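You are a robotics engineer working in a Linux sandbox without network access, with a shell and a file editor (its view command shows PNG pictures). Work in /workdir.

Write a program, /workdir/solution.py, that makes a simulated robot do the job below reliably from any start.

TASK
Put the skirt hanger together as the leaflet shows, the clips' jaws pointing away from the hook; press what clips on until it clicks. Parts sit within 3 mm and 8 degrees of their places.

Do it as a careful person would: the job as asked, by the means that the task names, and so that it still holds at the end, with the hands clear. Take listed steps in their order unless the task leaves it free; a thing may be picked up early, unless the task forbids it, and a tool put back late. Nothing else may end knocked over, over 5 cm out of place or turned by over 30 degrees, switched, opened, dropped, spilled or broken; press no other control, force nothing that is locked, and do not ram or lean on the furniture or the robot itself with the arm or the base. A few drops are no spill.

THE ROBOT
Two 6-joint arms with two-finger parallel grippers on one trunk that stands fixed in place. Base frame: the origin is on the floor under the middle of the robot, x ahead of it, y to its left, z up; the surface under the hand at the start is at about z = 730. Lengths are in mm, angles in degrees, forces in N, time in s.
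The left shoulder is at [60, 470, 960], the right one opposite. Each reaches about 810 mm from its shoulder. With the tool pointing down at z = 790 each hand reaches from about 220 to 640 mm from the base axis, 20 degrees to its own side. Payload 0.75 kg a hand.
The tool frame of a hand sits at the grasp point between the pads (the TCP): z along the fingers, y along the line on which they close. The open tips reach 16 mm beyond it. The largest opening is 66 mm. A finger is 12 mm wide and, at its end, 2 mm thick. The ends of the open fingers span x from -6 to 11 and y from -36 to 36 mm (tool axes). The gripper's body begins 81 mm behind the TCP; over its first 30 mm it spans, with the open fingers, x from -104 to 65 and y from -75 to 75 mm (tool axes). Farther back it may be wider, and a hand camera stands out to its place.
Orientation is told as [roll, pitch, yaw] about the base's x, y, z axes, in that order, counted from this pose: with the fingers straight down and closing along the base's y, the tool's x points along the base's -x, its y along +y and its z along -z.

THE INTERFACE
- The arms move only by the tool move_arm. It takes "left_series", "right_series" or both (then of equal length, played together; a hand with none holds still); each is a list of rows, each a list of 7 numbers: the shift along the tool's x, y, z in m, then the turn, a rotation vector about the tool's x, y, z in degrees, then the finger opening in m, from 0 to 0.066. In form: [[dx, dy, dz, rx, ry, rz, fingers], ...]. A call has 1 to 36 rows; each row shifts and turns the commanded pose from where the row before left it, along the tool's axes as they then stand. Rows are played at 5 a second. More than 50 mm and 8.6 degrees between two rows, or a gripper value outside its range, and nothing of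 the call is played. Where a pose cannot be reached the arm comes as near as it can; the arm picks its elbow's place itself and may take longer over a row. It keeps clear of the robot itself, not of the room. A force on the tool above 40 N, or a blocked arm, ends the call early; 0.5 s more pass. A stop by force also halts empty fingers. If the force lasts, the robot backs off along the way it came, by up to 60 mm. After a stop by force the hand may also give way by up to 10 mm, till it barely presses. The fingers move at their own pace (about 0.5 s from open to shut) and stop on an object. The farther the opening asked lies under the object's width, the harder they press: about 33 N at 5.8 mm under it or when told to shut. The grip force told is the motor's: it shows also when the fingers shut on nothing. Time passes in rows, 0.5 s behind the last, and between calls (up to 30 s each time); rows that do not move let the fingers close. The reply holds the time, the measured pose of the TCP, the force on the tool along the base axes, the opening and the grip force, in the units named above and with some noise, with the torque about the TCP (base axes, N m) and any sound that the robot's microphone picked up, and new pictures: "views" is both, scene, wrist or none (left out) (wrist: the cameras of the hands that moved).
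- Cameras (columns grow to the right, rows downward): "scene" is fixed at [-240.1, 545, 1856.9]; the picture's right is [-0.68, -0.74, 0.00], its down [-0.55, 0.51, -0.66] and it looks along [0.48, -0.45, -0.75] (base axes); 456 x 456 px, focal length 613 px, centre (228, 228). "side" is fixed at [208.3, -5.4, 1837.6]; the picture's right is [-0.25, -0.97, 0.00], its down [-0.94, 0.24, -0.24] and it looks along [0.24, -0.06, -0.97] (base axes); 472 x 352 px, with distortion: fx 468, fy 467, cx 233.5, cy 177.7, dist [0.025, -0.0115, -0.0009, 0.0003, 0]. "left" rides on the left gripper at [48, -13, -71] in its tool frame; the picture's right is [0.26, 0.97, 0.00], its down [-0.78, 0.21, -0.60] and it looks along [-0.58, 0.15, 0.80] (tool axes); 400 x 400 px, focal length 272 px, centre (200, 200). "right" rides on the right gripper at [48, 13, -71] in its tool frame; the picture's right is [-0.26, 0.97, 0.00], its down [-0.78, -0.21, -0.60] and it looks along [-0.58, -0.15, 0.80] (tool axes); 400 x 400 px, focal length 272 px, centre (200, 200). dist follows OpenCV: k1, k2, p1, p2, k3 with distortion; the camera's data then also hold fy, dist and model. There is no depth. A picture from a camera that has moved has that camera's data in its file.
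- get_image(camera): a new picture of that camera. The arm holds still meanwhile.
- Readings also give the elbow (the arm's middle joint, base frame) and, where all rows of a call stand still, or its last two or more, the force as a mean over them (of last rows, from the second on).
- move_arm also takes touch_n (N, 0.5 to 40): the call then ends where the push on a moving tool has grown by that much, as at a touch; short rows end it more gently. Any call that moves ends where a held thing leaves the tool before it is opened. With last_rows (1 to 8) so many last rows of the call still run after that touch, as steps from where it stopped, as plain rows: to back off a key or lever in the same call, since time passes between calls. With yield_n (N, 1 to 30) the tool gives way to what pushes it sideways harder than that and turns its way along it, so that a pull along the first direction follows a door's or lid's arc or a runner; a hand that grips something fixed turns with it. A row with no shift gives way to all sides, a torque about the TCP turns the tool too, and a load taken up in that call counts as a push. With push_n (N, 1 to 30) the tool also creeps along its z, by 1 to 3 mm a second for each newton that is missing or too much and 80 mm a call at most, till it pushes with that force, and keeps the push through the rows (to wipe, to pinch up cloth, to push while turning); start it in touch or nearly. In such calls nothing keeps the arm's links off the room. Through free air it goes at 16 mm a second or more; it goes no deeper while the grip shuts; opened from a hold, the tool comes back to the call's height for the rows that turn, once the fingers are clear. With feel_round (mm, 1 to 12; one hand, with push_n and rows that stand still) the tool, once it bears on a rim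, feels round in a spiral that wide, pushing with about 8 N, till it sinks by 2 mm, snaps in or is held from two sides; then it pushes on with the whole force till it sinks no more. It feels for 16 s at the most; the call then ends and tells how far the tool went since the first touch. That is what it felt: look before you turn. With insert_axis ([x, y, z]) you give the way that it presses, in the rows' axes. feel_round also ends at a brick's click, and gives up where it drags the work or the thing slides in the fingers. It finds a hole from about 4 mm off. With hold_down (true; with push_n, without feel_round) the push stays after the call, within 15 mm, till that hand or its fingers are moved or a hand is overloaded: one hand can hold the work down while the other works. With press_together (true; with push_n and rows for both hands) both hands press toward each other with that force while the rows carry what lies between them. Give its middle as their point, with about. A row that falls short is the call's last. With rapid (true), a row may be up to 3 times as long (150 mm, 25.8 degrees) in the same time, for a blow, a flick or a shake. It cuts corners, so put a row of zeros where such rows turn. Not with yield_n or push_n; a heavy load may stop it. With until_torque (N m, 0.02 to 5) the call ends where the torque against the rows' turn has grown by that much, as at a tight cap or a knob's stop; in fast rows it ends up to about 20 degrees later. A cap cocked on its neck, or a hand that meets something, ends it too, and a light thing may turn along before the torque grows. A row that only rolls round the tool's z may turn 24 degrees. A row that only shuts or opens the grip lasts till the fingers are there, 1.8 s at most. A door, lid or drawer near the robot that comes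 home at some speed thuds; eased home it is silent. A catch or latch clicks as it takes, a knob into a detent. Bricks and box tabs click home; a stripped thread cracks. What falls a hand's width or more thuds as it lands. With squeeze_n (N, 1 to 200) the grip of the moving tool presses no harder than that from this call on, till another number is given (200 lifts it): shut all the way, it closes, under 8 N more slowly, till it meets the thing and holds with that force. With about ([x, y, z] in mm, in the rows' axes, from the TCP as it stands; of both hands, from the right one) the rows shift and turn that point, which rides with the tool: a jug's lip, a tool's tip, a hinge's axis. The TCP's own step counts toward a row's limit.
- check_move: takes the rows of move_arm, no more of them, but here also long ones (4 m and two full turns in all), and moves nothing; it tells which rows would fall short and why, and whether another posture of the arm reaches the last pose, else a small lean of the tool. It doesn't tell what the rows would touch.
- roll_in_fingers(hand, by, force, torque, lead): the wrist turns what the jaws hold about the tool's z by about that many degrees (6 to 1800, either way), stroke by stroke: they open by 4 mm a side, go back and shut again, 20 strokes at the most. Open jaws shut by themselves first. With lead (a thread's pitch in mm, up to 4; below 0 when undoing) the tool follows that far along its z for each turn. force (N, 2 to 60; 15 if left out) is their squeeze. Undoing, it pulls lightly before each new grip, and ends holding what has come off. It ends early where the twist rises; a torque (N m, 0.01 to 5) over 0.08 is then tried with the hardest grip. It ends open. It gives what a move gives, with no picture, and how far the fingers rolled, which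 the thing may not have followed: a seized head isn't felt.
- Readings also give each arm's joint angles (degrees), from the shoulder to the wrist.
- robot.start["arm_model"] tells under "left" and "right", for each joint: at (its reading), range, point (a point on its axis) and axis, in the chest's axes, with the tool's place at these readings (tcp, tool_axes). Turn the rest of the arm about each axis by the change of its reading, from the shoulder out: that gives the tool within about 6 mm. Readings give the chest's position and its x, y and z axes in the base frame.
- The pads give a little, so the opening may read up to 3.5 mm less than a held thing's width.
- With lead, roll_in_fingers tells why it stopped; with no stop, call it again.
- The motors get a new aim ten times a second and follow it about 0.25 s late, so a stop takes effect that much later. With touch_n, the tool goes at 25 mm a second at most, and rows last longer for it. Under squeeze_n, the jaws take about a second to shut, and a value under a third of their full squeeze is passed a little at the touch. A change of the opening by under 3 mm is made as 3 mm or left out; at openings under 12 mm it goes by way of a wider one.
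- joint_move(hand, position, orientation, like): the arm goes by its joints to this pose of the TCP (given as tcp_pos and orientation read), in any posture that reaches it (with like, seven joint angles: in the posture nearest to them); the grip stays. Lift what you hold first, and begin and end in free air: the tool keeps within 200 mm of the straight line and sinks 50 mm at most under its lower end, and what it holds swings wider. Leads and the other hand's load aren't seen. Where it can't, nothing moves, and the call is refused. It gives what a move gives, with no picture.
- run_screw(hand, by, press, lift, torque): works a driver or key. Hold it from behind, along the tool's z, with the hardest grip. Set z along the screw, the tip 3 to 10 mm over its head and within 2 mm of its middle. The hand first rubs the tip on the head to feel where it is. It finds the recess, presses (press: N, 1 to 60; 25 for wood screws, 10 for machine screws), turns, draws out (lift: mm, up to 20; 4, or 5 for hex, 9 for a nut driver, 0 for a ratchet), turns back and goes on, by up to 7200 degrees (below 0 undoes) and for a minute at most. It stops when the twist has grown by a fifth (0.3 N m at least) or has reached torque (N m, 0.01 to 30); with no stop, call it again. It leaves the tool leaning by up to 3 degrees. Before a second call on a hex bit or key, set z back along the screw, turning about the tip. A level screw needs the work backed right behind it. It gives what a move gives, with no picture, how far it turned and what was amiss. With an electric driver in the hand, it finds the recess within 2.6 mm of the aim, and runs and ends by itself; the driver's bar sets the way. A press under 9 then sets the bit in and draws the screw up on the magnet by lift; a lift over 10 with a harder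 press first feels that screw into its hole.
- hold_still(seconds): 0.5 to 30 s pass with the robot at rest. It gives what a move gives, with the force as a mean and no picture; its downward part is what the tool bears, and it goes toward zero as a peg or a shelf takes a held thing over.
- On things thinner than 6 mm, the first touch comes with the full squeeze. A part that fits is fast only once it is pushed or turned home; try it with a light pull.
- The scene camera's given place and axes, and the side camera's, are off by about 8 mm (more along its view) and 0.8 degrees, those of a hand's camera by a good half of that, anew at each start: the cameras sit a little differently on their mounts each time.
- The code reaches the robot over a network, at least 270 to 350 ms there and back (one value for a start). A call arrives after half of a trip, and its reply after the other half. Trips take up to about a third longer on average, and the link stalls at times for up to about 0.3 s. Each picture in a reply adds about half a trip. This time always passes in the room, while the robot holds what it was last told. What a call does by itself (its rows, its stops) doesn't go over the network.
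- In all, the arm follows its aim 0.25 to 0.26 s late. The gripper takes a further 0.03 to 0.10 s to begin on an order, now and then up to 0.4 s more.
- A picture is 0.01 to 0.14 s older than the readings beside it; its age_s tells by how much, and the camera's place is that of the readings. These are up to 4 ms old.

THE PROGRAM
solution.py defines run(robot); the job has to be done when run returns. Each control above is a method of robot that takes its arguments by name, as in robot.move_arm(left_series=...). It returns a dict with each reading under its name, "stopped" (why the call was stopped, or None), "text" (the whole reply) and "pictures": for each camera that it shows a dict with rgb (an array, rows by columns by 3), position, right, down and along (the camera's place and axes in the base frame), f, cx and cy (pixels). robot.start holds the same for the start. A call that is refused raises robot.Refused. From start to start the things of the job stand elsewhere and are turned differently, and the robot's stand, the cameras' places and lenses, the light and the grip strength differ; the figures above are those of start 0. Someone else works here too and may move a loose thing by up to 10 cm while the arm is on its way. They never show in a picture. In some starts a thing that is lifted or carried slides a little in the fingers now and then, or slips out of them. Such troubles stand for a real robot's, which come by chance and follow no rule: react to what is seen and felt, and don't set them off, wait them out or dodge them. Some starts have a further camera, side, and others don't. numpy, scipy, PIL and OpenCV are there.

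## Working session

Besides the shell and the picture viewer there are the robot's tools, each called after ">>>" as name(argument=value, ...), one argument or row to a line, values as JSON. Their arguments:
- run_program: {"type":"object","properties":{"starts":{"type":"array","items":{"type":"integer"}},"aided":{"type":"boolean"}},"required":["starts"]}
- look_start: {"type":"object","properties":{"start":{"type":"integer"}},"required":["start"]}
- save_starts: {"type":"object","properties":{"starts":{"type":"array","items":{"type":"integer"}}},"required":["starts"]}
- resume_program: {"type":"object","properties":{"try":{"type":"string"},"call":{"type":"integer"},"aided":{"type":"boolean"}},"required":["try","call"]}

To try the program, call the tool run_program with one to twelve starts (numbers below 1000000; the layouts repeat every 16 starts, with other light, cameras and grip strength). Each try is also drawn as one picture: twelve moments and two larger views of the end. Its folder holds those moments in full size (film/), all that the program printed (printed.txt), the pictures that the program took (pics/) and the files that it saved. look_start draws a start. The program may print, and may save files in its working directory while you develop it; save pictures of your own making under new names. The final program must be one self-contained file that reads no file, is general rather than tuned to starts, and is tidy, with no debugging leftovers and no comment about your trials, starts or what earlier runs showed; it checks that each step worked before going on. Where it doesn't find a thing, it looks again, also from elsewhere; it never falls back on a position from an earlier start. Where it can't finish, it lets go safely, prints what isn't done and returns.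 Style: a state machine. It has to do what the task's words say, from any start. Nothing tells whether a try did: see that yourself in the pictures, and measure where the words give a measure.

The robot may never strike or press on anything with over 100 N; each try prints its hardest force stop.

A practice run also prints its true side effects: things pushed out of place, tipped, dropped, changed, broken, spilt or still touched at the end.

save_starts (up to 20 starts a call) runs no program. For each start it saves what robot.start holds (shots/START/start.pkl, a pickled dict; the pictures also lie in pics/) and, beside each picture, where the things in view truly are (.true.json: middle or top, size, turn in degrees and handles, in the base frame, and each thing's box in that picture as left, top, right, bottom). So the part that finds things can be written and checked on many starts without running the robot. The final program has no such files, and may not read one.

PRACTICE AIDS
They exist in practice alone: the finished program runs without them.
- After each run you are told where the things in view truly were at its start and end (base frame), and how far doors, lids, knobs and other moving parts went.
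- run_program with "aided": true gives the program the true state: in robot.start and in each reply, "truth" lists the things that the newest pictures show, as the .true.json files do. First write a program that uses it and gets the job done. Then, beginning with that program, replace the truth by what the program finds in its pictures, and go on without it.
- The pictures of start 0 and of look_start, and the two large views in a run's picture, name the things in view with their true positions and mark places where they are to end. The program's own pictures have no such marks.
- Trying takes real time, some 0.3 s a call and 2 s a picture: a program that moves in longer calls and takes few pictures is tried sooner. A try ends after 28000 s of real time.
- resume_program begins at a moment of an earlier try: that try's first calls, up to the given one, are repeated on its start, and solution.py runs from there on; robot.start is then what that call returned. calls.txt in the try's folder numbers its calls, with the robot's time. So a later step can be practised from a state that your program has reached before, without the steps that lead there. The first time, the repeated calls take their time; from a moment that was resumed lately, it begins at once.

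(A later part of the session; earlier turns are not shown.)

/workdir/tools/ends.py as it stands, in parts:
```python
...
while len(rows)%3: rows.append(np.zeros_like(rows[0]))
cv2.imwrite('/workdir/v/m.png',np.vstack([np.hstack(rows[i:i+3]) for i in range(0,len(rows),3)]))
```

>>> run_program(
  starts=[370,371,372,373,374,375,376,377,378,379,380,381],
)

```text
start 370: the program ran to its end; ended at 1258 s after 545 calls; force stops 0; side effects: none; picture: runs/065_start370/film.png
truly, at the start (base frame, mm): hanger frame middle [418.0, -64.0, 741.0], turned -132.0 degrees; clip bar middle [450.0, 180.0, 748.0], turned 0.0 degrees; clip bar middle [450.0, 223.0, 748.0], turned 0.0 degrees; clip bar middle [450.0, 266.0, 748.0], turned 0.0 degrees; side strip middle [450.0, 310.0, 747.0], turned -90.0 degrees; side strip middle [450.0, 356.0, 747.0], turned -90.0 degrees; skirt clip middle [335.0, -321.0, 745.0], turned -86.0 degrees; skirt clip middle [335.0, -394.0, 745.0], turned -95.0 degrees; skirt clip middle [335.0, -470.0, 745.0], turned -88.0 degrees; skirt clip middle [413.0, -321.0, 745.0], turned -86.0 degrees; skirt clip middle [408.0, -394.0, 745.0], turned -27.0 degrees; skirt clip middle [413.0, -470.0, 745.0], turned -88.0 degrees; hanger hook middle [534.0, -340.0, 746.0], turned -90.0 degrees; head plate middle [472.0, -455.0, 739.0], turned -90.0 degrees; size marker middle [523.0, -455.0, 743.0], turned -90.0 degrees; corner cap middle [563.0, -462.0, 742.0], turned -109.0 degrees
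truly, at the end (base frame, mm): hanger frame middle [371.0, -91.0, 741.0], turned -89.0 degrees; clip bar middle [407.0, -90.0, 743.0], turned -89.0 degrees; clip bar middle [347.0, -92.0, 743.0], turned -89.0 degrees; clip bar middle [287.0, -93.0, 743.0], turned -89.0 degrees; side strip middle [350.0, -226.0, 749.0], turned -89.0 degrees; side strip middle [344.0, 44.0, 749.0], turned -89.0 degrees; skirt clip middle [399.0, -165.0, 743.0], turned -89.0 degrees; skirt clip middle [335.0, -17.0, 743.0], turned -89.0 degrees; skirt clip middle [275.0, -18.0, 743.0], turned -88.0 degrees; skirt clip middle [395.0, -15.0, 743.0], turned -89.0 degrees; skirt clip middle [279.0, -168.0, 743.0], turned -89.0 degrees; skirt clip middle [339.0, -167.0, 743.0], turned -89.0 degrees; hanger hook middle [501.0, -88.0, 742.0], turned -89.0 degrees; head plate middle [457.0, -89.0, 751.0], turned -88.0 degrees; size marker middle [485.0, -89.0, 744.0], turned 91.0 degrees; corner cap middle [454.0, 46.0, 746.0], turned -86.0 degrees
The hanger is assembled.

start 371: the program ran to its end; ended at 1128 s after 477 calls; force stops 0; side effects: none; picture: runs/065_start371/film.png
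truly, at the start (base frame, mm): hanger frame middle [399.0, -101.0, 741.0], turned -87.0 degrees; clip bar middle [450.0, 180.0, 748.0], turned 0.0 degrees; clip bar middle [450.0, 223.0, 748.0], turned 0.0 degrees; clip bar middle [450.0, 266.0, 748.0], turned 0.0 degrees; side strip middle [450.0, 310.0, 747.0], turned -90.0 degrees; side strip middle [450.0, 356.0, 747.0], turned -90.0 degrees; skirt clip middle [335.0, -321.0, 745.0], turned -86.0 degrees; skirt clip middle [335.0, -394.0, 745.0], turned -95.0 degrees; skirt clip middle [335.0, -470.0, 745.0], turned -88.0 degrees; skirt clip middle [413.0, -321.0, 745.0], turned -86.0 degrees; skirt clip middle [413.0, -394.0, 745.0], turned -95.0 degrees; skirt clip middle [413.0, -470.0, 745.0], turned -88.0 degrees; hanger hook middle [534.0, -340.0, 746.0], turned -90.0 degrees; head plate middle [472.0, -455.0, 739.0], turned -90.0 degrees; size marker middle [523.0, -455.0, 743.0], turned -90.0 degrees; corner cap middle [575.0, -425.0, 742.0], turned 0.0 degrees
truly, at the end (base frame, mm): hanger frame middle [376.0, -94.0, 741.0], turned -90.0 degrees; clip bar middle [412.0, -94.0, 743.0], turned -90.0 degrees; clip bar middle [352.0, -94.0, 743.0], turned -90.0 degrees; clip bar middle [292.0, -95.0, 743.0], turned -90.0 degrees; side strip middle [353.0, -229.0, 749.0], turned -90.0 degrees; side strip middle [351.0, 41.0, 749.0], turned -89.0 degrees; skirt clip middle [401.0, -19.0, 743.0], turned -90.0 degrees; skirt clip middle [281.0, -20.0, 743.0], turned -90.0 degrees; skirt clip middle [341.0, -20.0, 743.0], turned -89.0 degrees; skirt clip middle [342.0, -170.0, 743.0], turned -89.0 degrees; skirt clip middle [402.0, -169.0, 743.0], turned -90.0 degrees; skirt clip middle [282.0, -170.0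, 743.0], turned -89.0 degrees; hanger hook middle [506.0, -93.0, 742.0], turned -89.0 degrees; head plate middle [462.0, -94.0, 751.0], turned -89.0 degrees; size marker middle [490.0, -93.0, 744.0], turned 91.0 degrees; corner cap middle [461.0, 41.0, 745.0], turned 31.0 degrees
The hanger is assembled.

start 372: the program ran to its end; ended at 1304 s after 528 calls; force stops 0; side effects: none; picture: runs/065_start372/film.png
truly, at the start (base frame, mm): hanger frame middle [500.0, -30.0, 741.0], turned 92.0 degrees; clip bar middle [433.0, 180.0, 748.0], turned -2.0 degrees; clip bar middle [434.0, 223.0, 748.0], turned -2.0 degrees; clip bar middle [436.0, 266.0, 748.0], turned -2.0 degrees; side strip middle [437.0, 310.0, 747.0], turned -92.0 degrees; side strip middle [438.0, 356.0, 747.0], turned -92.0 degrees; skirt clip middle [334.0, -349.0, 745.0], turned -81.0 degrees; skirt clip middle [341.0, -422.0, 745.0], turned -90.0 degrees; skirt clip middle [348.0, -498.0, 745.0], turned -83.0 degrees; skirt clip middle [412.0, -342.0, 745.0], turned -81.0 degrees; skirt clip middle [415.0, -440.0, 745.0], turned -54.0 degrees; skirt clip middle [426.0, -491.0, 745.0], turned -83.0 degrees; hanger hook middle [535.0, -350.0, 746.0], turned -85.0 degrees; head plate middle [483.0, -471.0, 739.0], turned -85.0 degrees; size marker middle [534.0, -466.0, 743.0], turned -85.0 degrees; corner cap middle [568.0, -429.0, 742.0], turned 26.0 degrees
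truly, at the end (base frame, mm): hanger frame middle [375.0, -107.0, 741.0], turned -90.0 degrees; clip bar middle [411.0, -108.0, 743.0], turned -90.0 degrees; clip bar middle [351.0, -108.0, 743.0], turned -90.0 degrees; clip bar middle [291.0, -107.0, 743.0], turned -90.0 degrees; side strip middle [350.0, -242.0, 749.0], turned 90.0 degrees; side strip middle [352.0, 28.0, 749.0], turned -90.0 degrees; skirt clip middle [401.0, -33.0, 743.0], turned -90.0 degrees; skirt clip middle [401.0, -182.0, 743.0], turned -91.0 degrees; skirt clip middle [281.0, -32.0, 743.0], turned -90.0 degrees; skirt clip middle [281.0, -182.0, 743.0], turned -91.0 degrees; skirt clip middle [341.0, -182.0, 743.0], turned -90.0 degrees; skirt clip middle [341.0, -32.0, 743.0], turned -91.0 degrees; hanger hook middle [505.0, -108.0, 742.0], turned -90.0 degrees; head plate middle [461.0, -108.0, 751.0], turned 89.0 degrees; size marker middle [489.0, -108.0, 744.0], turned -90.0 degrees; corner cap middle [462.0, 27.0, 745.0], turned 52.0 degrees
The hanger is assembled.

start 373: the program ran to its end; ended at 1165 s after 484 calls; force stops 0; side effects: none; picture: runs/065_start373/film.png
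truly, at the start (base frame, mm): hanger frame middle [443.0, -58.0, 741.0], turned -34.0 degrees; clip bar middle [450.0, 180.0, 748.0], turned 0.0 degrees; clip bar middle [450.0, 223.0, 748.0], turned 0.0 degrees; clip bar middle [450.0, 266.0, 748.0], turned 0.0 degrees; side strip middle [450.0, 310.0, 747.0], turned -90.0 degrees; side strip middle [450.0, 356.0, 747.0], turned -90.0 degrees; skirt clip middle [331.0, -322.0, 745.0], turned -86.0 degrees; skirt clip middle [330.0, -395.0, 745.0], turned -95.0 degrees; skirt clip middle [329.0, -472.0, 745.0], turned -88.0 degrees; skirt clip middle [409.0, -322.0, 745.0], turned -86.0 degrees; skirt clip middle [408.0, -396.0, 745.0], turned -95.0 degrees; skirt clip middle [407.0, -472.0, 745.0], turned -88.0 degrees; hanger hook middle [530.0, -343.0, 746.0], turned -90.0 degrees; head plate middle [466.0, -457.0, 739.0], turned -90.0 degrees; size marker middle [517.0, -458.0, 743.0], turned -90.0 degrees; corner cap middle [570.0, -428.0, 742.0], turned 0.0 degrees
truly, at the end (base frame, mm): hanger frame middle [380.0, -89.0, 741.0], turned -90.0 degrees; clip bar middle [416.0, -89.0, 743.0], turned -90.0 degrees; clip bar middle [355.0, -89.0, 743.0], turned -90.0 degrees; clip bar middle [295.0, -89.0, 743.0], turned -90.0 degrees; side strip middle [355.0, -224.0, 749.0], turned 90.0 degrees; side strip middle [356.0, 46.0, 749.0], turned -90.0 degrees; skirt clip middle [405.0, -164.0, 743.0], turned -91.0 degrees; skirt clip middle [286.0, -14.0, 743.0], turned -89.0 degrees; skirt clip middle [285.0, -164.0, 743.0], turned -90.0 degrees; skirt clip middle [406.0, -14.0, 743.0], turned -89.0 degrees; skirt clip middle [346.0, -14.0, 743.0], turned -90.0 degrees; skirt clip middle [345.0, -164.0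, 743.0], turned -90.0 degrees; hanger hook middle [510.0, -90.0, 742.0], turned -91.0 degrees; head plate middle [466.0, -89.0, 751.0], turned -90.0 degrees; size marker middle [494.0, -90.0, 744.0], turned -91.0 degrees; corner cap middle [466.0, 46.0, 745.0], turned 61.0 degrees
The hanger is assembled.

start 374: the program ran to its end; ended at 1099 s after 453 calls; force stops 0; side effects: none; picture: runs/065_start374/film.png
truly, at the start (base frame, mm): hanger frame middle [353.0, -116.0, 741.0], turned -81.0 degrees; clip bar middle [400.0, 130.0, 748.0], turned 0.0 degrees; clip bar middle [400.0, 173.0, 748.0], turned 0.0 degrees; clip bar middle [400.0, 216.0, 748.0], turned 0.0 degrees; side strip middle [400.0, 260.0, 747.0], turned -90.0 degrees; side strip middle [400.0, 306.0, 747.0], turned -90.0 degrees; skirt clip middle [285.0, -371.0, 745.0], turned -86.0 degrees; skirt clip middle [285.0, -444.0, 745.0], turned -95.0 degrees; skirt clip middle [285.0, -520.0, 745.0], turned -88.0 degrees; skirt clip middle [365.0, -385.0, 745.0], turned 135.0 degrees; skirt clip middle [363.0, -444.0, 745.0], turned -95.0 degrees; skirt clip middle [363.0, -520.0, 745.0], turned -88.0 degrees; hanger hook middle [484.0, -390.0, 746.0], turned -90.0 degrees; head plate middle [422.0, -505.0, 739.0], turned -90.0 degrees; size marker middle [473.0, -505.0, 743.0], turned -90.0 degrees; corner cap middle [525.0, -475.0, 742.0], turned 0.0 degrees
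truly, at the end (base frame, mm): hanger frame middle [364.0, -114.0, 741.0], turned -81.0 degrees; clip bar middle [399.0, -108.0, 743.0], turned -81.0 degrees; clip bar middle [340.0, -118.0, 743.0], turned -81.0 degrees; clip bar middle [280.0, -127.0, 743.0], turned -81.0 degrees; side strip middle [360.0, -251.0, 749.0], turned -81.0 degrees; side strip middle [319.0, 16.0, 749.0], turned -81.0 degrees; skirt clip middle [378.0, -36.0, 743.0], turned -81.0 degrees; skirt clip middle [282.0, -202.0, 743.0], turned -81.0 degrees; skirt clip middle [259.0, -54.0, 743.0], turned -80.0 degrees; skirt clip middle [341.0, -193.0, 743.0], turned -81.0 degrees; skirt clip middle [400.0, -184.0, 743.0], turned -82.0 degrees; skirt clip middle [318.0, -45.0, 743.0], turned -81.0 degrees; hanger hook middle [492.0, -94.0, 742.0], turned -81.0 degrees; head plate middle [448.0, -101.0, 751.0], turned 99.0 degrees; size marker middle [476.0, -97.0, 744.0], turned -81.0 degrees; corner cap middle [428.0, 33.0, 745.0], turned 69.0 degrees
The hanger is assembled.

start 375: the program ran to its end; ended at 2127 s after 691 calls; force stops 0; side effects: none; picture: runs/065_start375/film.png
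truly, at the start (base frame, mm): hanger frame middle [511.0, -78.0, 741.0], turned 97.0 degrees; clip bar middle [450.0, 180.0, 748.0], turned 0.0 degrees; clip bar middle [450.0, 223.0, 748.0], turned 0.0 degrees; clip bar middle [450.0, 266.0, 748.0], turned 0.0 degrees; side strip middle [450.0, 310.0, 747.0], turned -90.0 degrees; side strip middle [450.0, 356.0, 747.0], turned -90.0 degrees; skirt clip middle [335.0, -321.0, 745.0], turned -86.0 degrees; skirt clip middle [335.0, -394.0, 745.0], turned -95.0 degrees; skirt clip middle [335.0, -470.0, 745.0], turned -88.0 degrees; skirt clip middle [411.0, -322.0, 745.0], turned 108.0 degrees; skirt clip middle [411.0, -412.0, 745.0], turned -83.0 degrees; skirt clip middle [413.0, -470.0, 745.0], turned -88.0 degrees; hanger hook middle [534.0, -340.0, 746.0], turned -90.0 degrees; head plate middle [472.0, -455.0, 739.0], turned -90.0 degrees; size marker middle [523.0, -455.0, 743.0], turned -90.0 degrees; corner cap middle [637.0, -506.0, 737.0], turned 12.0 degrees
truly, at the end (base frame, mm): hanger frame middle [385.0, -52.0, 741.0], turned -89.0 degrees; clip bar middle [300.0, -53.0, 743.0], turned -89.0 degrees; clip bar middle [420.0, -52.0, 743.0], turned -89.0 degrees; clip bar middle [360.0, -53.0, 743.0], turned -89.0 degrees; side strip middle [359.0, 83.0, 749.0], turned -89.0 degrees; side strip middle [362.0, -187.0, 749.0], turned 91.0 degrees; skirt clip middle [290.0, 22.0, 743.0], turned -89.0 degrees; skirt clip middle [350.0, 23.0, 743.0], turned -90.0 degrees; skirt clip middle [410.0, 23.0, 743.0], turned -90.0 degrees; skirt clip middle [351.0, -127.0, 743.0], turned -90.0 degrees; skirt clip middle [411.0, -127.0, 743.0], turned -90.0 degrees; skirt clip middle [291.0, -128.0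, 743.0], turned -89.0 degrees; hanger hook middle [515.0, -50.0, 742.0], turned -89.0 degrees; head plate middle [470.0, -51.0, 751.0], turned -89.0 degrees; size marker middle [498.0, -51.0, 744.0], turned 90.0 degrees; corner cap middle [469.0, 84.0, 745.0], turned 101.0 degrees
The hanger is assembled.

start 376: the program ran to its end; ended at 1054 s after 448 calls; force stops 0; side effects: none; picture: runs/065_start376/film.png
truly, at the start (base frame, mm): hanger frame middle [399.0, -151.0, 741.0], turned 169.0 degrees; clip bar middle [400.0, 80.0, 748.0], turned 0.0 degrees; clip bar middle [400.0, 123.0, 748.0], turned 0.0 degrees; clip bar middle [400.0, 166.0, 748.0], turned 0.0 degrees; side strip middle [400.0, 210.0, 747.0], turned -90.0 degrees; side strip middle [400.0, 256.0, 747.0], turned -90.0 degrees; skirt clip middle [285.0, -421.0, 745.0], turned -86.0 degrees; skirt clip middle [285.0, -494.0, 745.0], turned -95.0 degrees; skirt clip middle [285.0, -570.0, 745.0], turned -88.0 degrees; skirt clip middle [359.0, -435.0, 745.0], turned 12.0 degrees; skirt clip middle [363.0, -494.0, 745.0], turned -95.0 degrees; skirt clip middle [363.0, -570.0, 745.0], turned -88.0 degrees; hanger hook middle [484.0, -440.0, 746.0], turned -90.0 degrees; head plate middle [422.0, -555.0, 739.0], turned -90.0 degrees; size marker middle [473.0, -555.0, 743.0], turned -90.0 degrees; corner cap middle [525.0, -525.0, 742.0], turned 0.0 degrees
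truly, at the end (base frame, mm): hanger frame middle [386.0, -121.0, 741.0], turned -91.0 degrees; clip bar middle [422.0, -122.0, 743.0], turned -91.0 degrees; clip bar middle [362.0, -120.0, 743.0], turned -91.0 degrees; clip bar middle [302.0, -119.0, 743.0], turned -91.0 degrees; side strip middle [358.0, -255.0, 749.0], turned -92.0 degrees; side strip middle [365.0, 15.0, 749.0], turned -91.0 degrees; skirt clip middle [414.0, -47.0, 743.0], turned -90.0 degrees; skirt clip middle [294.0, -43.0, 743.0], turned -91.0 degrees; skirt clip middle [290.0, -193.0, 743.0], turned -91.0 degrees; skirt clip middle [350.0, -195.0, 743.0], turned -91.0 degrees; skirt clip middle [410.0, -196.0, 743.0], turned -91.0 degrees; skirt clip middle [354.0, -45.0, 743.0], turned -91.0 degrees; hanger hook middle [516.0, -123.0, 742.0], turned -91.0 degrees; head plate middle [472.0, -123.0, 751.0], turned 89.0 degrees; size marker middle [500.0, -123.0, 744.0], turned -91.0 degrees; corner cap middle [475.0, 12.0, 745.0], turned 76.0 degrees
The hanger is assembled.

start 377: the program ran to its end; ended at 1178 s after 487 calls; force stops 0; side effects: none; picture: runs/065_start377/film.png
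truly, at the start (base frame, mm): hanger frame middle [408.0, -63.0, 741.0], turned -98.0 degrees; clip bar middle [450.0, 180.0, 748.0], turned 0.0 degrees; clip bar middle [450.0, 223.0, 748.0], turned 0.0 degrees; clip bar middle [450.0, 266.0, 748.0], turned 0.0 degrees; side strip middle [450.0, 310.0, 747.0], turned -90.0 degrees; side strip middle [450.0, 356.0, 747.0], turned -90.0 degrees; skirt clip middle [335.0, -321.0, 745.0], turned -86.0 degrees; skirt clip middle [335.0, -394.0, 745.0], turned -95.0 degrees; skirt clip middle [335.0, -470.0, 745.0], turned -88.0 degrees; skirt clip middle [413.0, -321.0, 745.0], turned -86.0 degrees; skirt clip middle [413.0, -394.0, 745.0], turned -95.0 degrees; skirt clip middle [413.0, -470.0, 745.0], turned -88.0 degrees; hanger hook middle [534.0, -340.0, 746.0], turned -90.0 degrees; head plate middle [472.0, -455.0, 739.0], turned -90.0 degrees; size marker middle [523.0, -455.0, 743.0], turned -90.0 degrees; corner cap middle [595.0, -415.0, 742.0], turned 112.0 degrees
truly, at the end (base frame, mm): hanger frame middle [376.0, -87.0, 741.0], turned -89.0 degrees; clip bar middle [412.0, -87.0, 743.0], turned -89.0 degrees; clip bar middle [352.0, -87.0, 743.0], turned -89.0 degrees; clip bar middle [292.0, -87.0, 743.0], turned -89.0 degrees; side strip middle [353.0, -222.0, 749.0], turned 91.0 degrees; side strip middle [350.0, 48.0, 749.0], turned -89.0 degrees; skirt clip middle [401.0, -12.0, 743.0], turned -89.0 degrees; skirt clip middle [402.0, -162.0, 743.0], turned -90.0 degrees; skirt clip middle [342.0, -162.0, 743.0], turned -90.0 degrees; skirt clip middle [282.0, -163.0, 743.0], turned -90.0 degrees; skirt clip middle [341.0, -12.0, 743.0], turned -89.0 degrees; skirt clip middle [281.0, -13.0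, 743.0], turned -90.0 degrees; hanger hook middle [506.0, -86.0, 742.0], turned -90.0 degrees; head plate middle [462.0, -86.0, 751.0], turned 91.0 degrees; size marker middle [490.0, -86.0, 744.0], turned -89.0 degrees; corner cap middle [463.0, -221.0, 745.0], turned 142.0 degrees
The hanger is assembled.

start 378: the program ran to its end; ended at 1196 s after 489 calls; force stops 0; side effects: none; picture: runs/065_start378/film.png
truly, at the start (base frame, mm): hanger frame middle [390.0, -46.0, 741.0], turned -40.0 degrees; clip bar middle [400.0, 180.0, 748.0], turned 0.0 degrees; clip bar middle [400.0, 223.0, 748.0], turned 0.0 degrees; clip bar middle [400.0, 266.0, 748.0], turned 0.0 degrees; side strip middle [400.0, 310.0, 747.0], turned -90.0 degrees; side strip middle [400.0, 356.0, 747.0], turned -90.0 degrees; skirt clip middle [284.0, -324.0, 745.0], turned -86.0 degrees; skirt clip middle [283.0, -397.0, 745.0], turned -95.0 degrees; skirt clip middle [283.0, -474.0, 745.0], turned -88.0 degrees; skirt clip middle [362.0, -325.0, 745.0], turned -86.0 degrees; skirt clip middle [361.0, -398.0, 745.0], turned -95.0 degrees; skirt clip middle [361.0, -474.0, 745.0], turned -88.0 degrees; hanger hook middle [483.0, -345.0, 746.0], turned -90.0 degrees; head plate middle [420.0, -459.0, 739.0], turned -90.0 degrees; size marker middle [471.0, -460.0, 743.0], turned -90.0 degrees; corner cap middle [523.0, -430.0, 742.0], turned 0.0 degrees
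truly, at the end (base frame, mm): hanger frame middle [376.0, -101.0, 741.0], turned -89.0 degrees; clip bar middle [411.0, -100.0, 743.0], turned -89.0 degrees; clip bar middle [351.0, -101.0, 743.0], turned -90.0 degrees; clip bar middle [292.0, -101.0, 743.0], turned -90.0 degrees; side strip middle [353.0, -236.0, 749.0], turned -89.0 degrees; side strip middle [350.0, 34.0, 749.0], turned -89.0 degrees; skirt clip middle [342.0, -176.0, 743.0], turned -90.0 degrees; skirt clip middle [281.0, -27.0, 743.0], turned -89.0 degrees; skirt clip middle [282.0, -177.0, 743.0], turned -89.0 degrees; skirt clip middle [401.0, -26.0, 743.0], turned -90.0 degrees; skirt clip middle [402.0, -176.0, 743.0], turned -90.0 degrees; skirt clip middle [341.0, -26.0, 743.0], turned -90.0 degrees; hanger hook middle [506.0, -99.0, 742.0], turned -89.0 degrees; head plate middle [461.0, -100.0, 751.0], turned -90.0 degrees; size marker middle [489.0, -99.0, 744.0], turned -90.0 degrees; corner cap middle [460.0, 35.0, 745.0], turned -89.0 degrees
The hanger is assembled.

start 379: the program ran to its end; ended at 1396 s after 557 calls; force stops 0; side effects: none; picture: runs/065_start379/film.png
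truly, at the start (base frame, mm): hanger frame middle [437.0, -6.0, 741.0], turned -174.0 degrees; clip bar middle [450.0, 180.0, 748.0], turned 0.0 degrees; clip bar middle [450.0, 223.0, 748.0], turned 0.0 degrees; clip bar middle [450.0, 266.0, 748.0], turned 0.0 degrees; side strip middle [450.0, 310.0, 747.0], turned -90.0 degrees; side strip middle [450.0, 356.0, 747.0], turned -90.0 degrees; skirt clip middle [335.0, -321.0, 745.0], turned -86.0 degrees; skirt clip middle [335.0, -394.0, 745.0], turned -95.0 degrees; skirt clip middle [335.0, -470.0, 745.0], turned -88.0 degrees; skirt clip middle [413.0, -321.0, 745.0], turned -86.0 degrees; skirt clip middle [430.0, -377.0, 745.0], turned 118.0 degrees; skirt clip middle [413.0, -470.0, 745.0], turned -88.0 degrees; hanger hook middle [534.0, -340.0, 746.0], turned -90.0 degrees; head plate middle [472.0, -455.0, 739.0], turned -90.0 degrees; size marker middle [523.0, -455.0, 743.0], turned -90.0 degrees; corner cap middle [575.0, -425.0, 742.0], turned 0.0 degrees
truly, at the end (base frame, mm): hanger frame middle [373.0, -88.0, 741.0], turned -90.0 degrees; clip bar middle [408.0, -89.0, 743.0], turned -90.0 degrees; clip bar middle [348.0, -88.0, 743.0], turned -90.0 degrees; clip bar middle [288.0, -88.0, 743.0], turned -90.0 degrees; side strip middle [348.0, -223.0, 749.0], turned 90.0 degrees; side strip middle [348.0, 47.0, 749.0], turned 90.0 degrees; skirt clip middle [278.0, -164.0, 743.0], turned -90.0 degrees; skirt clip middle [338.0, -163.0, 743.0], turned -91.0 degrees; skirt clip middle [338.0, -13.0, 743.0], turned -90.0 degrees; skirt clip middle [398.0, -13.0, 743.0], turned -90.0 degrees; skirt clip middle [398.0, -163.0, 743.0], turned -90.0 degrees; skirt clip middle [278.0, -14.0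, 743.0], turned -90.0 degrees; hanger hook middle [502.0, -89.0, 742.0], turned -91.0 degrees; head plate middle [458.0, -88.0, 751.0], turned 91.0 degrees; size marker middle [486.0, -89.0, 744.0], turned 89.0 degrees; corner cap middle [458.0, 47.0, 745.0], turned 30.0 degrees
The bar has slipped out of the fingers.
The hook has slipped out of the fingers.
The hanger is assembled.

start 380: the program ran to its end; ended at 1250 s after 516 calls; force stops 0; side effects: none; picture: runs/065_start380/film.png
truly, at the start (base frame, mm): hanger frame middle [435.0, -35.0, 741.0], turned -147.0 degrees; clip bar middle [450.0, 180.0, 748.0], turned 0.0 degrees; clip bar middle [450.0, 223.0, 748.0], turned 0.0 degrees; clip bar middle [450.0, 266.0, 748.0], turned 0.0 degrees; side strip middle [450.0, 310.0, 747.0], turned -90.0 degrees; side strip middle [450.0, 356.0, 747.0], turned -90.0 degrees; skirt clip middle [335.0, -321.0, 745.0], turned -86.0 degrees; skirt clip middle [335.0, -394.0, 745.0], turned -95.0 degrees; skirt clip middle [335.0, -470.0, 745.0], turned -88.0 degrees; skirt clip middle [414.0, -301.0, 745.0], turned -109.0 degrees; skirt clip middle [438.0, -383.0, 745.0], turned 66.0 degrees; skirt clip middle [413.0, -470.0, 745.0], turned -88.0 degrees; hanger hook middle [534.0, -340.0, 746.0], turned -90.0 degrees; head plate middle [472.0, -455.0, 739.0], turned -90.0 degrees; size marker middle [523.0, -455.0, 743.0], turned -90.0 degrees; corner cap middle [550.0, -412.0, 742.0], turned 99.0 degrees
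truly, at the end (base frame, mm): hanger frame middle [382.0, -91.0, 741.0], turned -89.0 degrees; clip bar middle [418.0, -91.0, 743.0], turned -89.0 degrees; clip bar middle [358.0, -91.0, 743.0], turned -89.0 degrees; clip bar middle [298.0, -92.0, 743.0], turned -89.0 degrees; side strip middle [359.0, -226.0, 749.0], turned 91.0 degrees; side strip middle [356.0, 43.0, 749.0], turned -89.0 degrees; skirt clip middle [408.0, -166.0, 743.0], turned -90.0 degrees; skirt clip middle [348.0, -167.0, 743.0], turned -90.0 degrees; skirt clip middle [287.0, -17.0, 743.0], turned -89.0 degrees; skirt clip middle [407.0, -16.0, 743.0], turned -90.0 degrees; skirt clip middle [347.0, -17.0, 743.0], turned -89.0 degrees; skirt clip middle [288.0, -167.0, 743.0], turned -90.0 degrees; hanger hook middle [512.0, -90.0, 742.0], turned -89.0 degrees; head plate middle [468.0, -90.0, 751.0], turned -89.0 degrees; size marker middle [496.0, -90.0, 744.0], turned 91.0 degrees; corner cap middle [466.0, 45.0, 745.0], turned -171.0 degrees
The hanger is assembled.

start 381: the program ran to its end; ended at 1119 s after 449 calls; force stops 0; side effects: none; picture: runs/065_start381/film.png
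truly, at the start (base frame, mm): hanger frame middle [457.0, -85.0, 741.0], turned -13.0 degrees; clip bar middle [450.0, 180.0, 748.0], turned 0.0 degrees; clip bar middle [450.0, 223.0, 748.0], turned 0.0 degrees; clip bar middle [450.0, 266.0, 748.0], turned 0.0 degrees; side strip middle [450.0, 310.0, 747.0], turned -90.0 degrees; side strip middle [450.0, 356.0, 747.0], turned -90.0 degrees; skirt clip middle [340.0, -318.0, 745.0], turned -89.0 degrees; skirt clip middle [337.0, -391.0, 745.0], turned -98.0 degrees; skirt clip middle [333.0, -467.0, 745.0], turned -91.0 degrees; skirt clip middle [405.0, -336.0, 745.0], turned -144.0 degrees; skirt clip middle [415.0, -395.0, 745.0], turned -98.0 degrees; skirt clip middle [411.0, -471.0, 745.0], turned -91.0 degrees; hanger hook middle [539.0, -346.0, 746.0], turned -93.0 degrees; head plate middle [471.0, -458.0, 739.0], turned -93.0 degrees; size marker middle [522.0, -461.0, 743.0], turned -93.0 degrees; corner cap middle [590.0, -427.0, 742.0], turned -13.0 degrees
truly, at the end (base frame, mm): hanger frame middle [385.0, -87.0, 741.0], turned -89.0 degrees; clip bar middle [420.0, -87.0, 743.0], turned -89.0 degrees; clip bar middle [360.0, -87.0, 743.0], turned -89.0 degrees; clip bar middle [300.0, -88.0, 743.0], turned -89.0 degrees; side strip middle [362.0, -223.0, 749.0], turned 91.0 degrees; side strip middle [358.0, 47.0, 749.0], turned -89.0 degrees; skirt clip middle [409.0, -12.0, 743.0], turned -89.0 degrees; skirt clip middle [411.0, -162.0, 743.0], turned -90.0 degrees; skirt clip middle [349.0, -13.0, 743.0], turned -90.0 degrees; skirt clip middle [351.0, -163.0, 743.0], turned -89.0 degrees; skirt clip middle [291.0, -164.0, 743.0], turned -89.0 degrees; skirt clip middle [289.0,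 -14.0, 743.0], turned -89.0 degrees; hanger hook middle [515.0, -86.0, 742.0], turned -90.0 degrees; head plate middle [470.0, -86.0, 751.0], turned 90.0 degrees; size marker middle [498.0, -86.0, 744.0], turned -90.0 degrees; corner cap middle [472.0, -221.0, 745.0], turned 18.0 degrees
The hanger is assembled.
```

```bash
cd /workdir && cat > tools/tail.py <<'E'
"""tail.py RUN count [size cols skip]: the last hand pictures of a run"""
import sys,glob,cv2,numpy as np
r,n=sys.argv[1],int(sys.argv[2]); s=int(sys.argv[3]) if len(sys.argv)>3 else 260; c=int(sys.argv[4]) if len(sys.argv)>4 else 6; k=int(sys.argv[5]) if len(sys.argv)>5 else 1
P=sorted(glob.glob('/workdir/runs/%s/pics/*.png'%r),key=lambda p:int(p.split('/')[-1].split('_')[0]))
P=[p for p in P if 'left' in p or 'right' in p][::-1][::k][:n][::-1]
out=[]
for p in P:
    im=cv2.resize(cv2.imread(p),(s,s),interpolation=cv2.INTER_AREA); cv2.putText(im,p.split('/')[-1][:-4],(3,14),0,0.45,(0,255,255),1); out.append(im)
while len(out)%c: out.append(np.zeros_like(out[0]))
cv2.imwrite('/workdir/v/m.png',np.vstack([np.hstack(out[i:i+c]) for i in range(0,len(out),c)]))
E
python3 tools/tail.py 065_start370 15 240 5; tail -75 runs/065_start370/calls.txt | awk '{printf "%s:%s ", $1,$2}'
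```

```text
471:1094.5 472:1096.7 473:1102.2 474:1103.7 475:1105.2 476:1106.4 477:1108.9 478:1111.0 479:1112.8 480:1114.7 481:1116.5 482:1118.4 483:1119.8 484:1121.8 485:1123.3 486:1125.0 487:1126.6 488:1127.9 489:1129.2 490:1130.4 491:1133.3 492:1135.0 493:1136.8 494:1138.6 495:1140.5 496:1142.3 497:1144.2 498:1145.8 499:1147.9 500:1149.4 501:1151.0 502:1152.6 503:1153.9 504:1155.1 505:1157.8 506:1159.4 507:1161.3 508:1163.1 509:1165.0 510:1166.8 511:1168.7 512:1170.3 513:1171.7 514:1173.5 515:1174.8 516:1176.6 517:1178.0 518:1179.8 519:1181.0 520:1182.9 521:1184.2 522:1190.0 523:1196.5 524:1205.1 525:1206.8 526:1212.2 527:1217.7 528:1221.9 529:1224.0 530:1225.5 531:1227.2 532:1228.8 533:1231.0 534:1238.1 535:1239.7 536:1241.1 537:1243.4 538:1245.3 539:1247.1 540:1249.0 541:1250.2 542:1251.8 543:1253.7 544:1255.0 545:1258.2 
```

View /workdir/v/m.png

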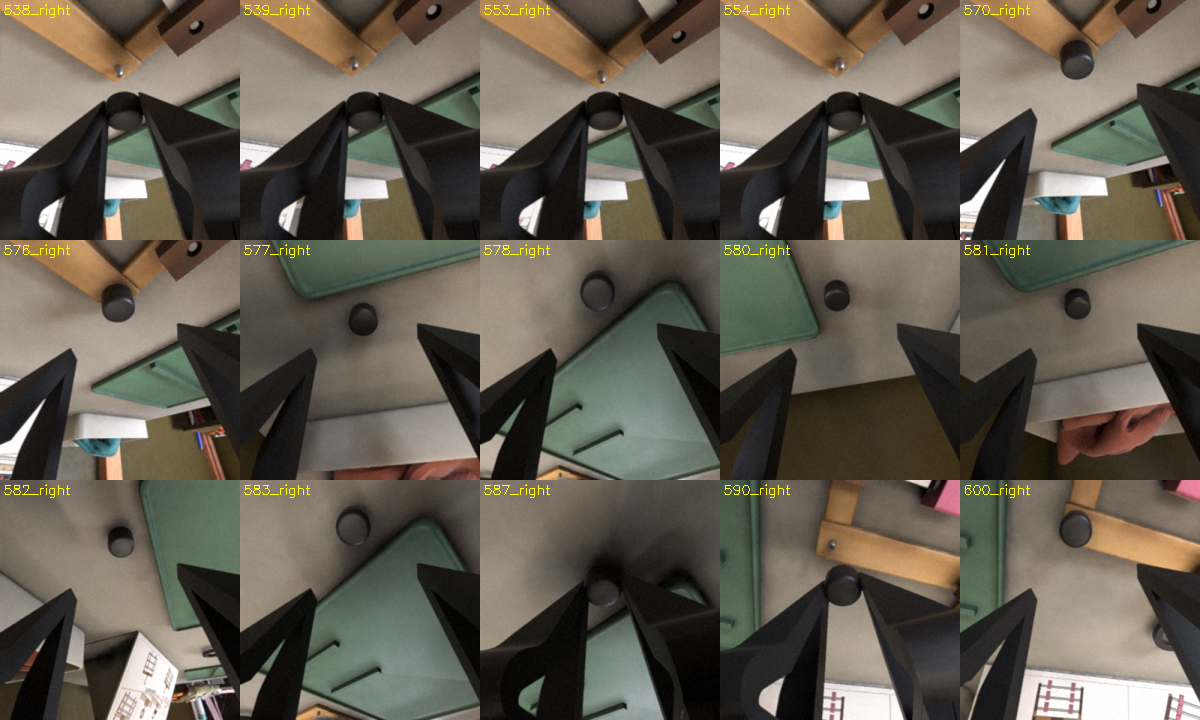

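View /workdir/runs/065_start375/film.png

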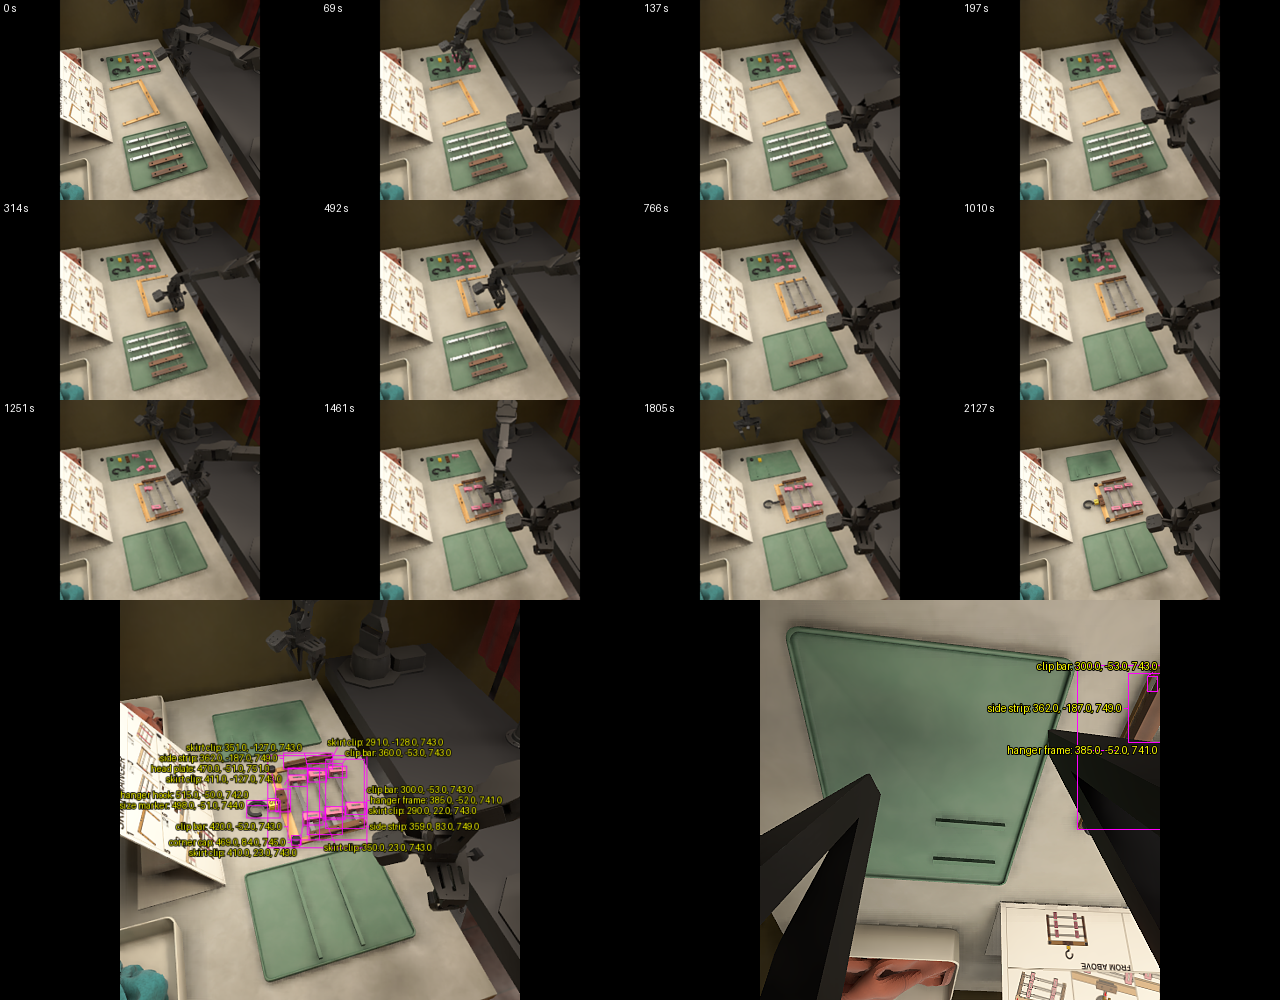

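```bash
cd /workdir && cmp solution.py final_054.py && wc -l solution.py && ls runs | tail -15 && ls runs/065_start370 && cat runs/065_start370/printed.txt && wc -l runs/065_start370/calls.txt && tail -60 runs/065_start370/calls.txt | cut -c1-220
```

```text
2129 solution.py
064_start808091
064_start900013
064_start999998
065_start370
065_start371
065_start372
065_start373
065_start374
065_start375
065_start376
065_start377
065_start378
065_start379
065_start380
065_start381
calls.txt
film
film.png
pics
printed.txt
solution.py
The hanger is assembled.
545 runs/065_start370/calls.txt
486 1125.0 s move_arm
487 1126.6 s move_arm
488 1127.9 s move_arm
489 1129.2 s move_arm
490 1130.4 s move_arm
491 1133.3 s move_arm
492 1135.0 s move_arm
493 1136.8 s move_arm
494 1138.6 s move_arm
495 1140.5 s move_arm
496 1142.3 s move_arm
497 1144.2 s move_arm
498 1145.8 s move_arm
499 1147.9 s move_arm
500 1149.4 s move_arm
501 1151.0 s move_arm
502 1152.6 s move_arm
503 1153.9 s move_arm
504 1155.1 s move_arm
505 1157.8 s move_arm
506 1159.4 s move_arm
507 1161.3 s move_arm
508 1163.1 s move_arm
509 1165.0 s move_arm
510 1166.8 s move_arm
511 1168.7 s move_arm
512 1170.3 s move_arm
513 1171.7 s move_arm
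514 1173.5 s move_arm
515 1174.8 s move_arm
516 1176.6 s move_arm
517 1178.0 s move_arm
518 1179.8 s move_arm
519 1181.0 s move_arm
520 1182.9 s move_arm
521 1184.2 s move_arm
522 1190.0 s move_arm
523 1196.5 s move_arm
524 1205.1 s move_arm
525 1206.8 s move_arm
526 1212.2 s move_arm
527 1217.7 s move_arm
528 1221.9 s move_arm
529 1224.0 s move_arm
530 1225.5 s move_arm
531 1227.2 s move_arm
532 1228.8 s move_arm
533 1231.0 s move_arm
534 1238.1 s move_arm
535 1239.7 s move_arm
536 1241.1 s move_arm
537 1243.4 s move_arm
538 1245.3 s move_arm
539 1247.1 s move_arm
540 1249.0 s move_arm
541 1250.2 s move_arm
542 1251.8 s move_arm
543 1253.7 s move_arm
544 1255.0 s move_arm
545 1258.2 s move_arm
```

```bash
cd /workdir && wc -l src/* && cat tools/final.py && cat tools/build.sh
```

```text
   103 src/a_geom.py
   117 src/b_shapes.py
   120 src/c_parts.py
   267 src/d_vision.py
   373 src/e_arm.py
   266 src/f_bench.py
   402 src/g_work.py
   522 src/h_job.py
  2170 total
"""final.py [out]: src/*.py without the development statements"""
import ast,glob,sys
text=''.join(open(f).read() for f in sorted(glob.glob('/workdir/src/*.py')))
lines=text.split('\n'); drop=set()
for n in ast.walk(ast.parse(text)):
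    if isinstance(n,ast.Expr) and isinstance(n.value,ast.Call) and isinstance(n.value.func,ast.Name) and n.value.func.id in('log','mark'):
        drop|=set(range(n.lineno-1,n.end_lineno))
out='\n'.join(l for i,l in enumerate(lines) if i not in drop)
tree=ast.parse(out)
for f in ast.walk(tree):
    if isinstance(f,ast.FunctionDef):
        st={n.id for n in ast.walk(f) if isinstance(n,ast.Name) and isinstance(n.ctx,ast.Store)}
        ld={n.id for n in ast.walk(f) if isinstance(n,ast.Name) and isinstance(n.ctx,ast.Load)}
        if st-ld-{'_'}: print('unused in',f.name,st-ld-{'_'})
names={n.id for n in ast.walk(tree) if isinstance(n,ast.Name) and isinstance(n.ctx,ast.Load)}|{n.attr for n in ast.walk(tree) if isinstance(n,ast.Attribute) and isinstance(n.ctx,ast.Load)}
for n in ast.walk(tree):
    if isinstance(n,(ast.FunctionDef,ast.ClassDef)) and n.name not in names and n.name not in('run','__init__'): print('never used:',n.name)
    if isinstance(n,ast.Attribute) and isinstance(n.ctx,ast.Store) and n.attr not in names: print('never read:',n.attr)
for n in tree.body:
    if isinstance(n,ast.Assign):
        for t in ast.walk(n):
            if isinstance(t,ast.Name) and isinstance(t.ctx,ast.Store) and t.id not in names: print('never read:',t.id)
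for w in('log','mark','P','TRUE','HOVER','WHERE'):
    if any(isinstance(n,ast.Name) and n.id==w for n in ast.walk(tree)): print('LEFT',w)
print('longest line',max(map(len,out.split('\n'))),'lines',out.count('\n'))
open(sys.argv[1] if len(sys.argv)>1 else '/workdir/solution.py','w').write(out)
#!/bin/bash
# usage: build.sh [mark file [extra file]] : development build
cd /workdir
cat src/*.py tools/dev.py $2 > solution.py
if [ -n "$1" ]; then echo "STATE='$(base64 -w0 $1)'" >> solution.py; fi
cat src/*.py > tools/lib.py
python3 -m py_compile solution.py
```

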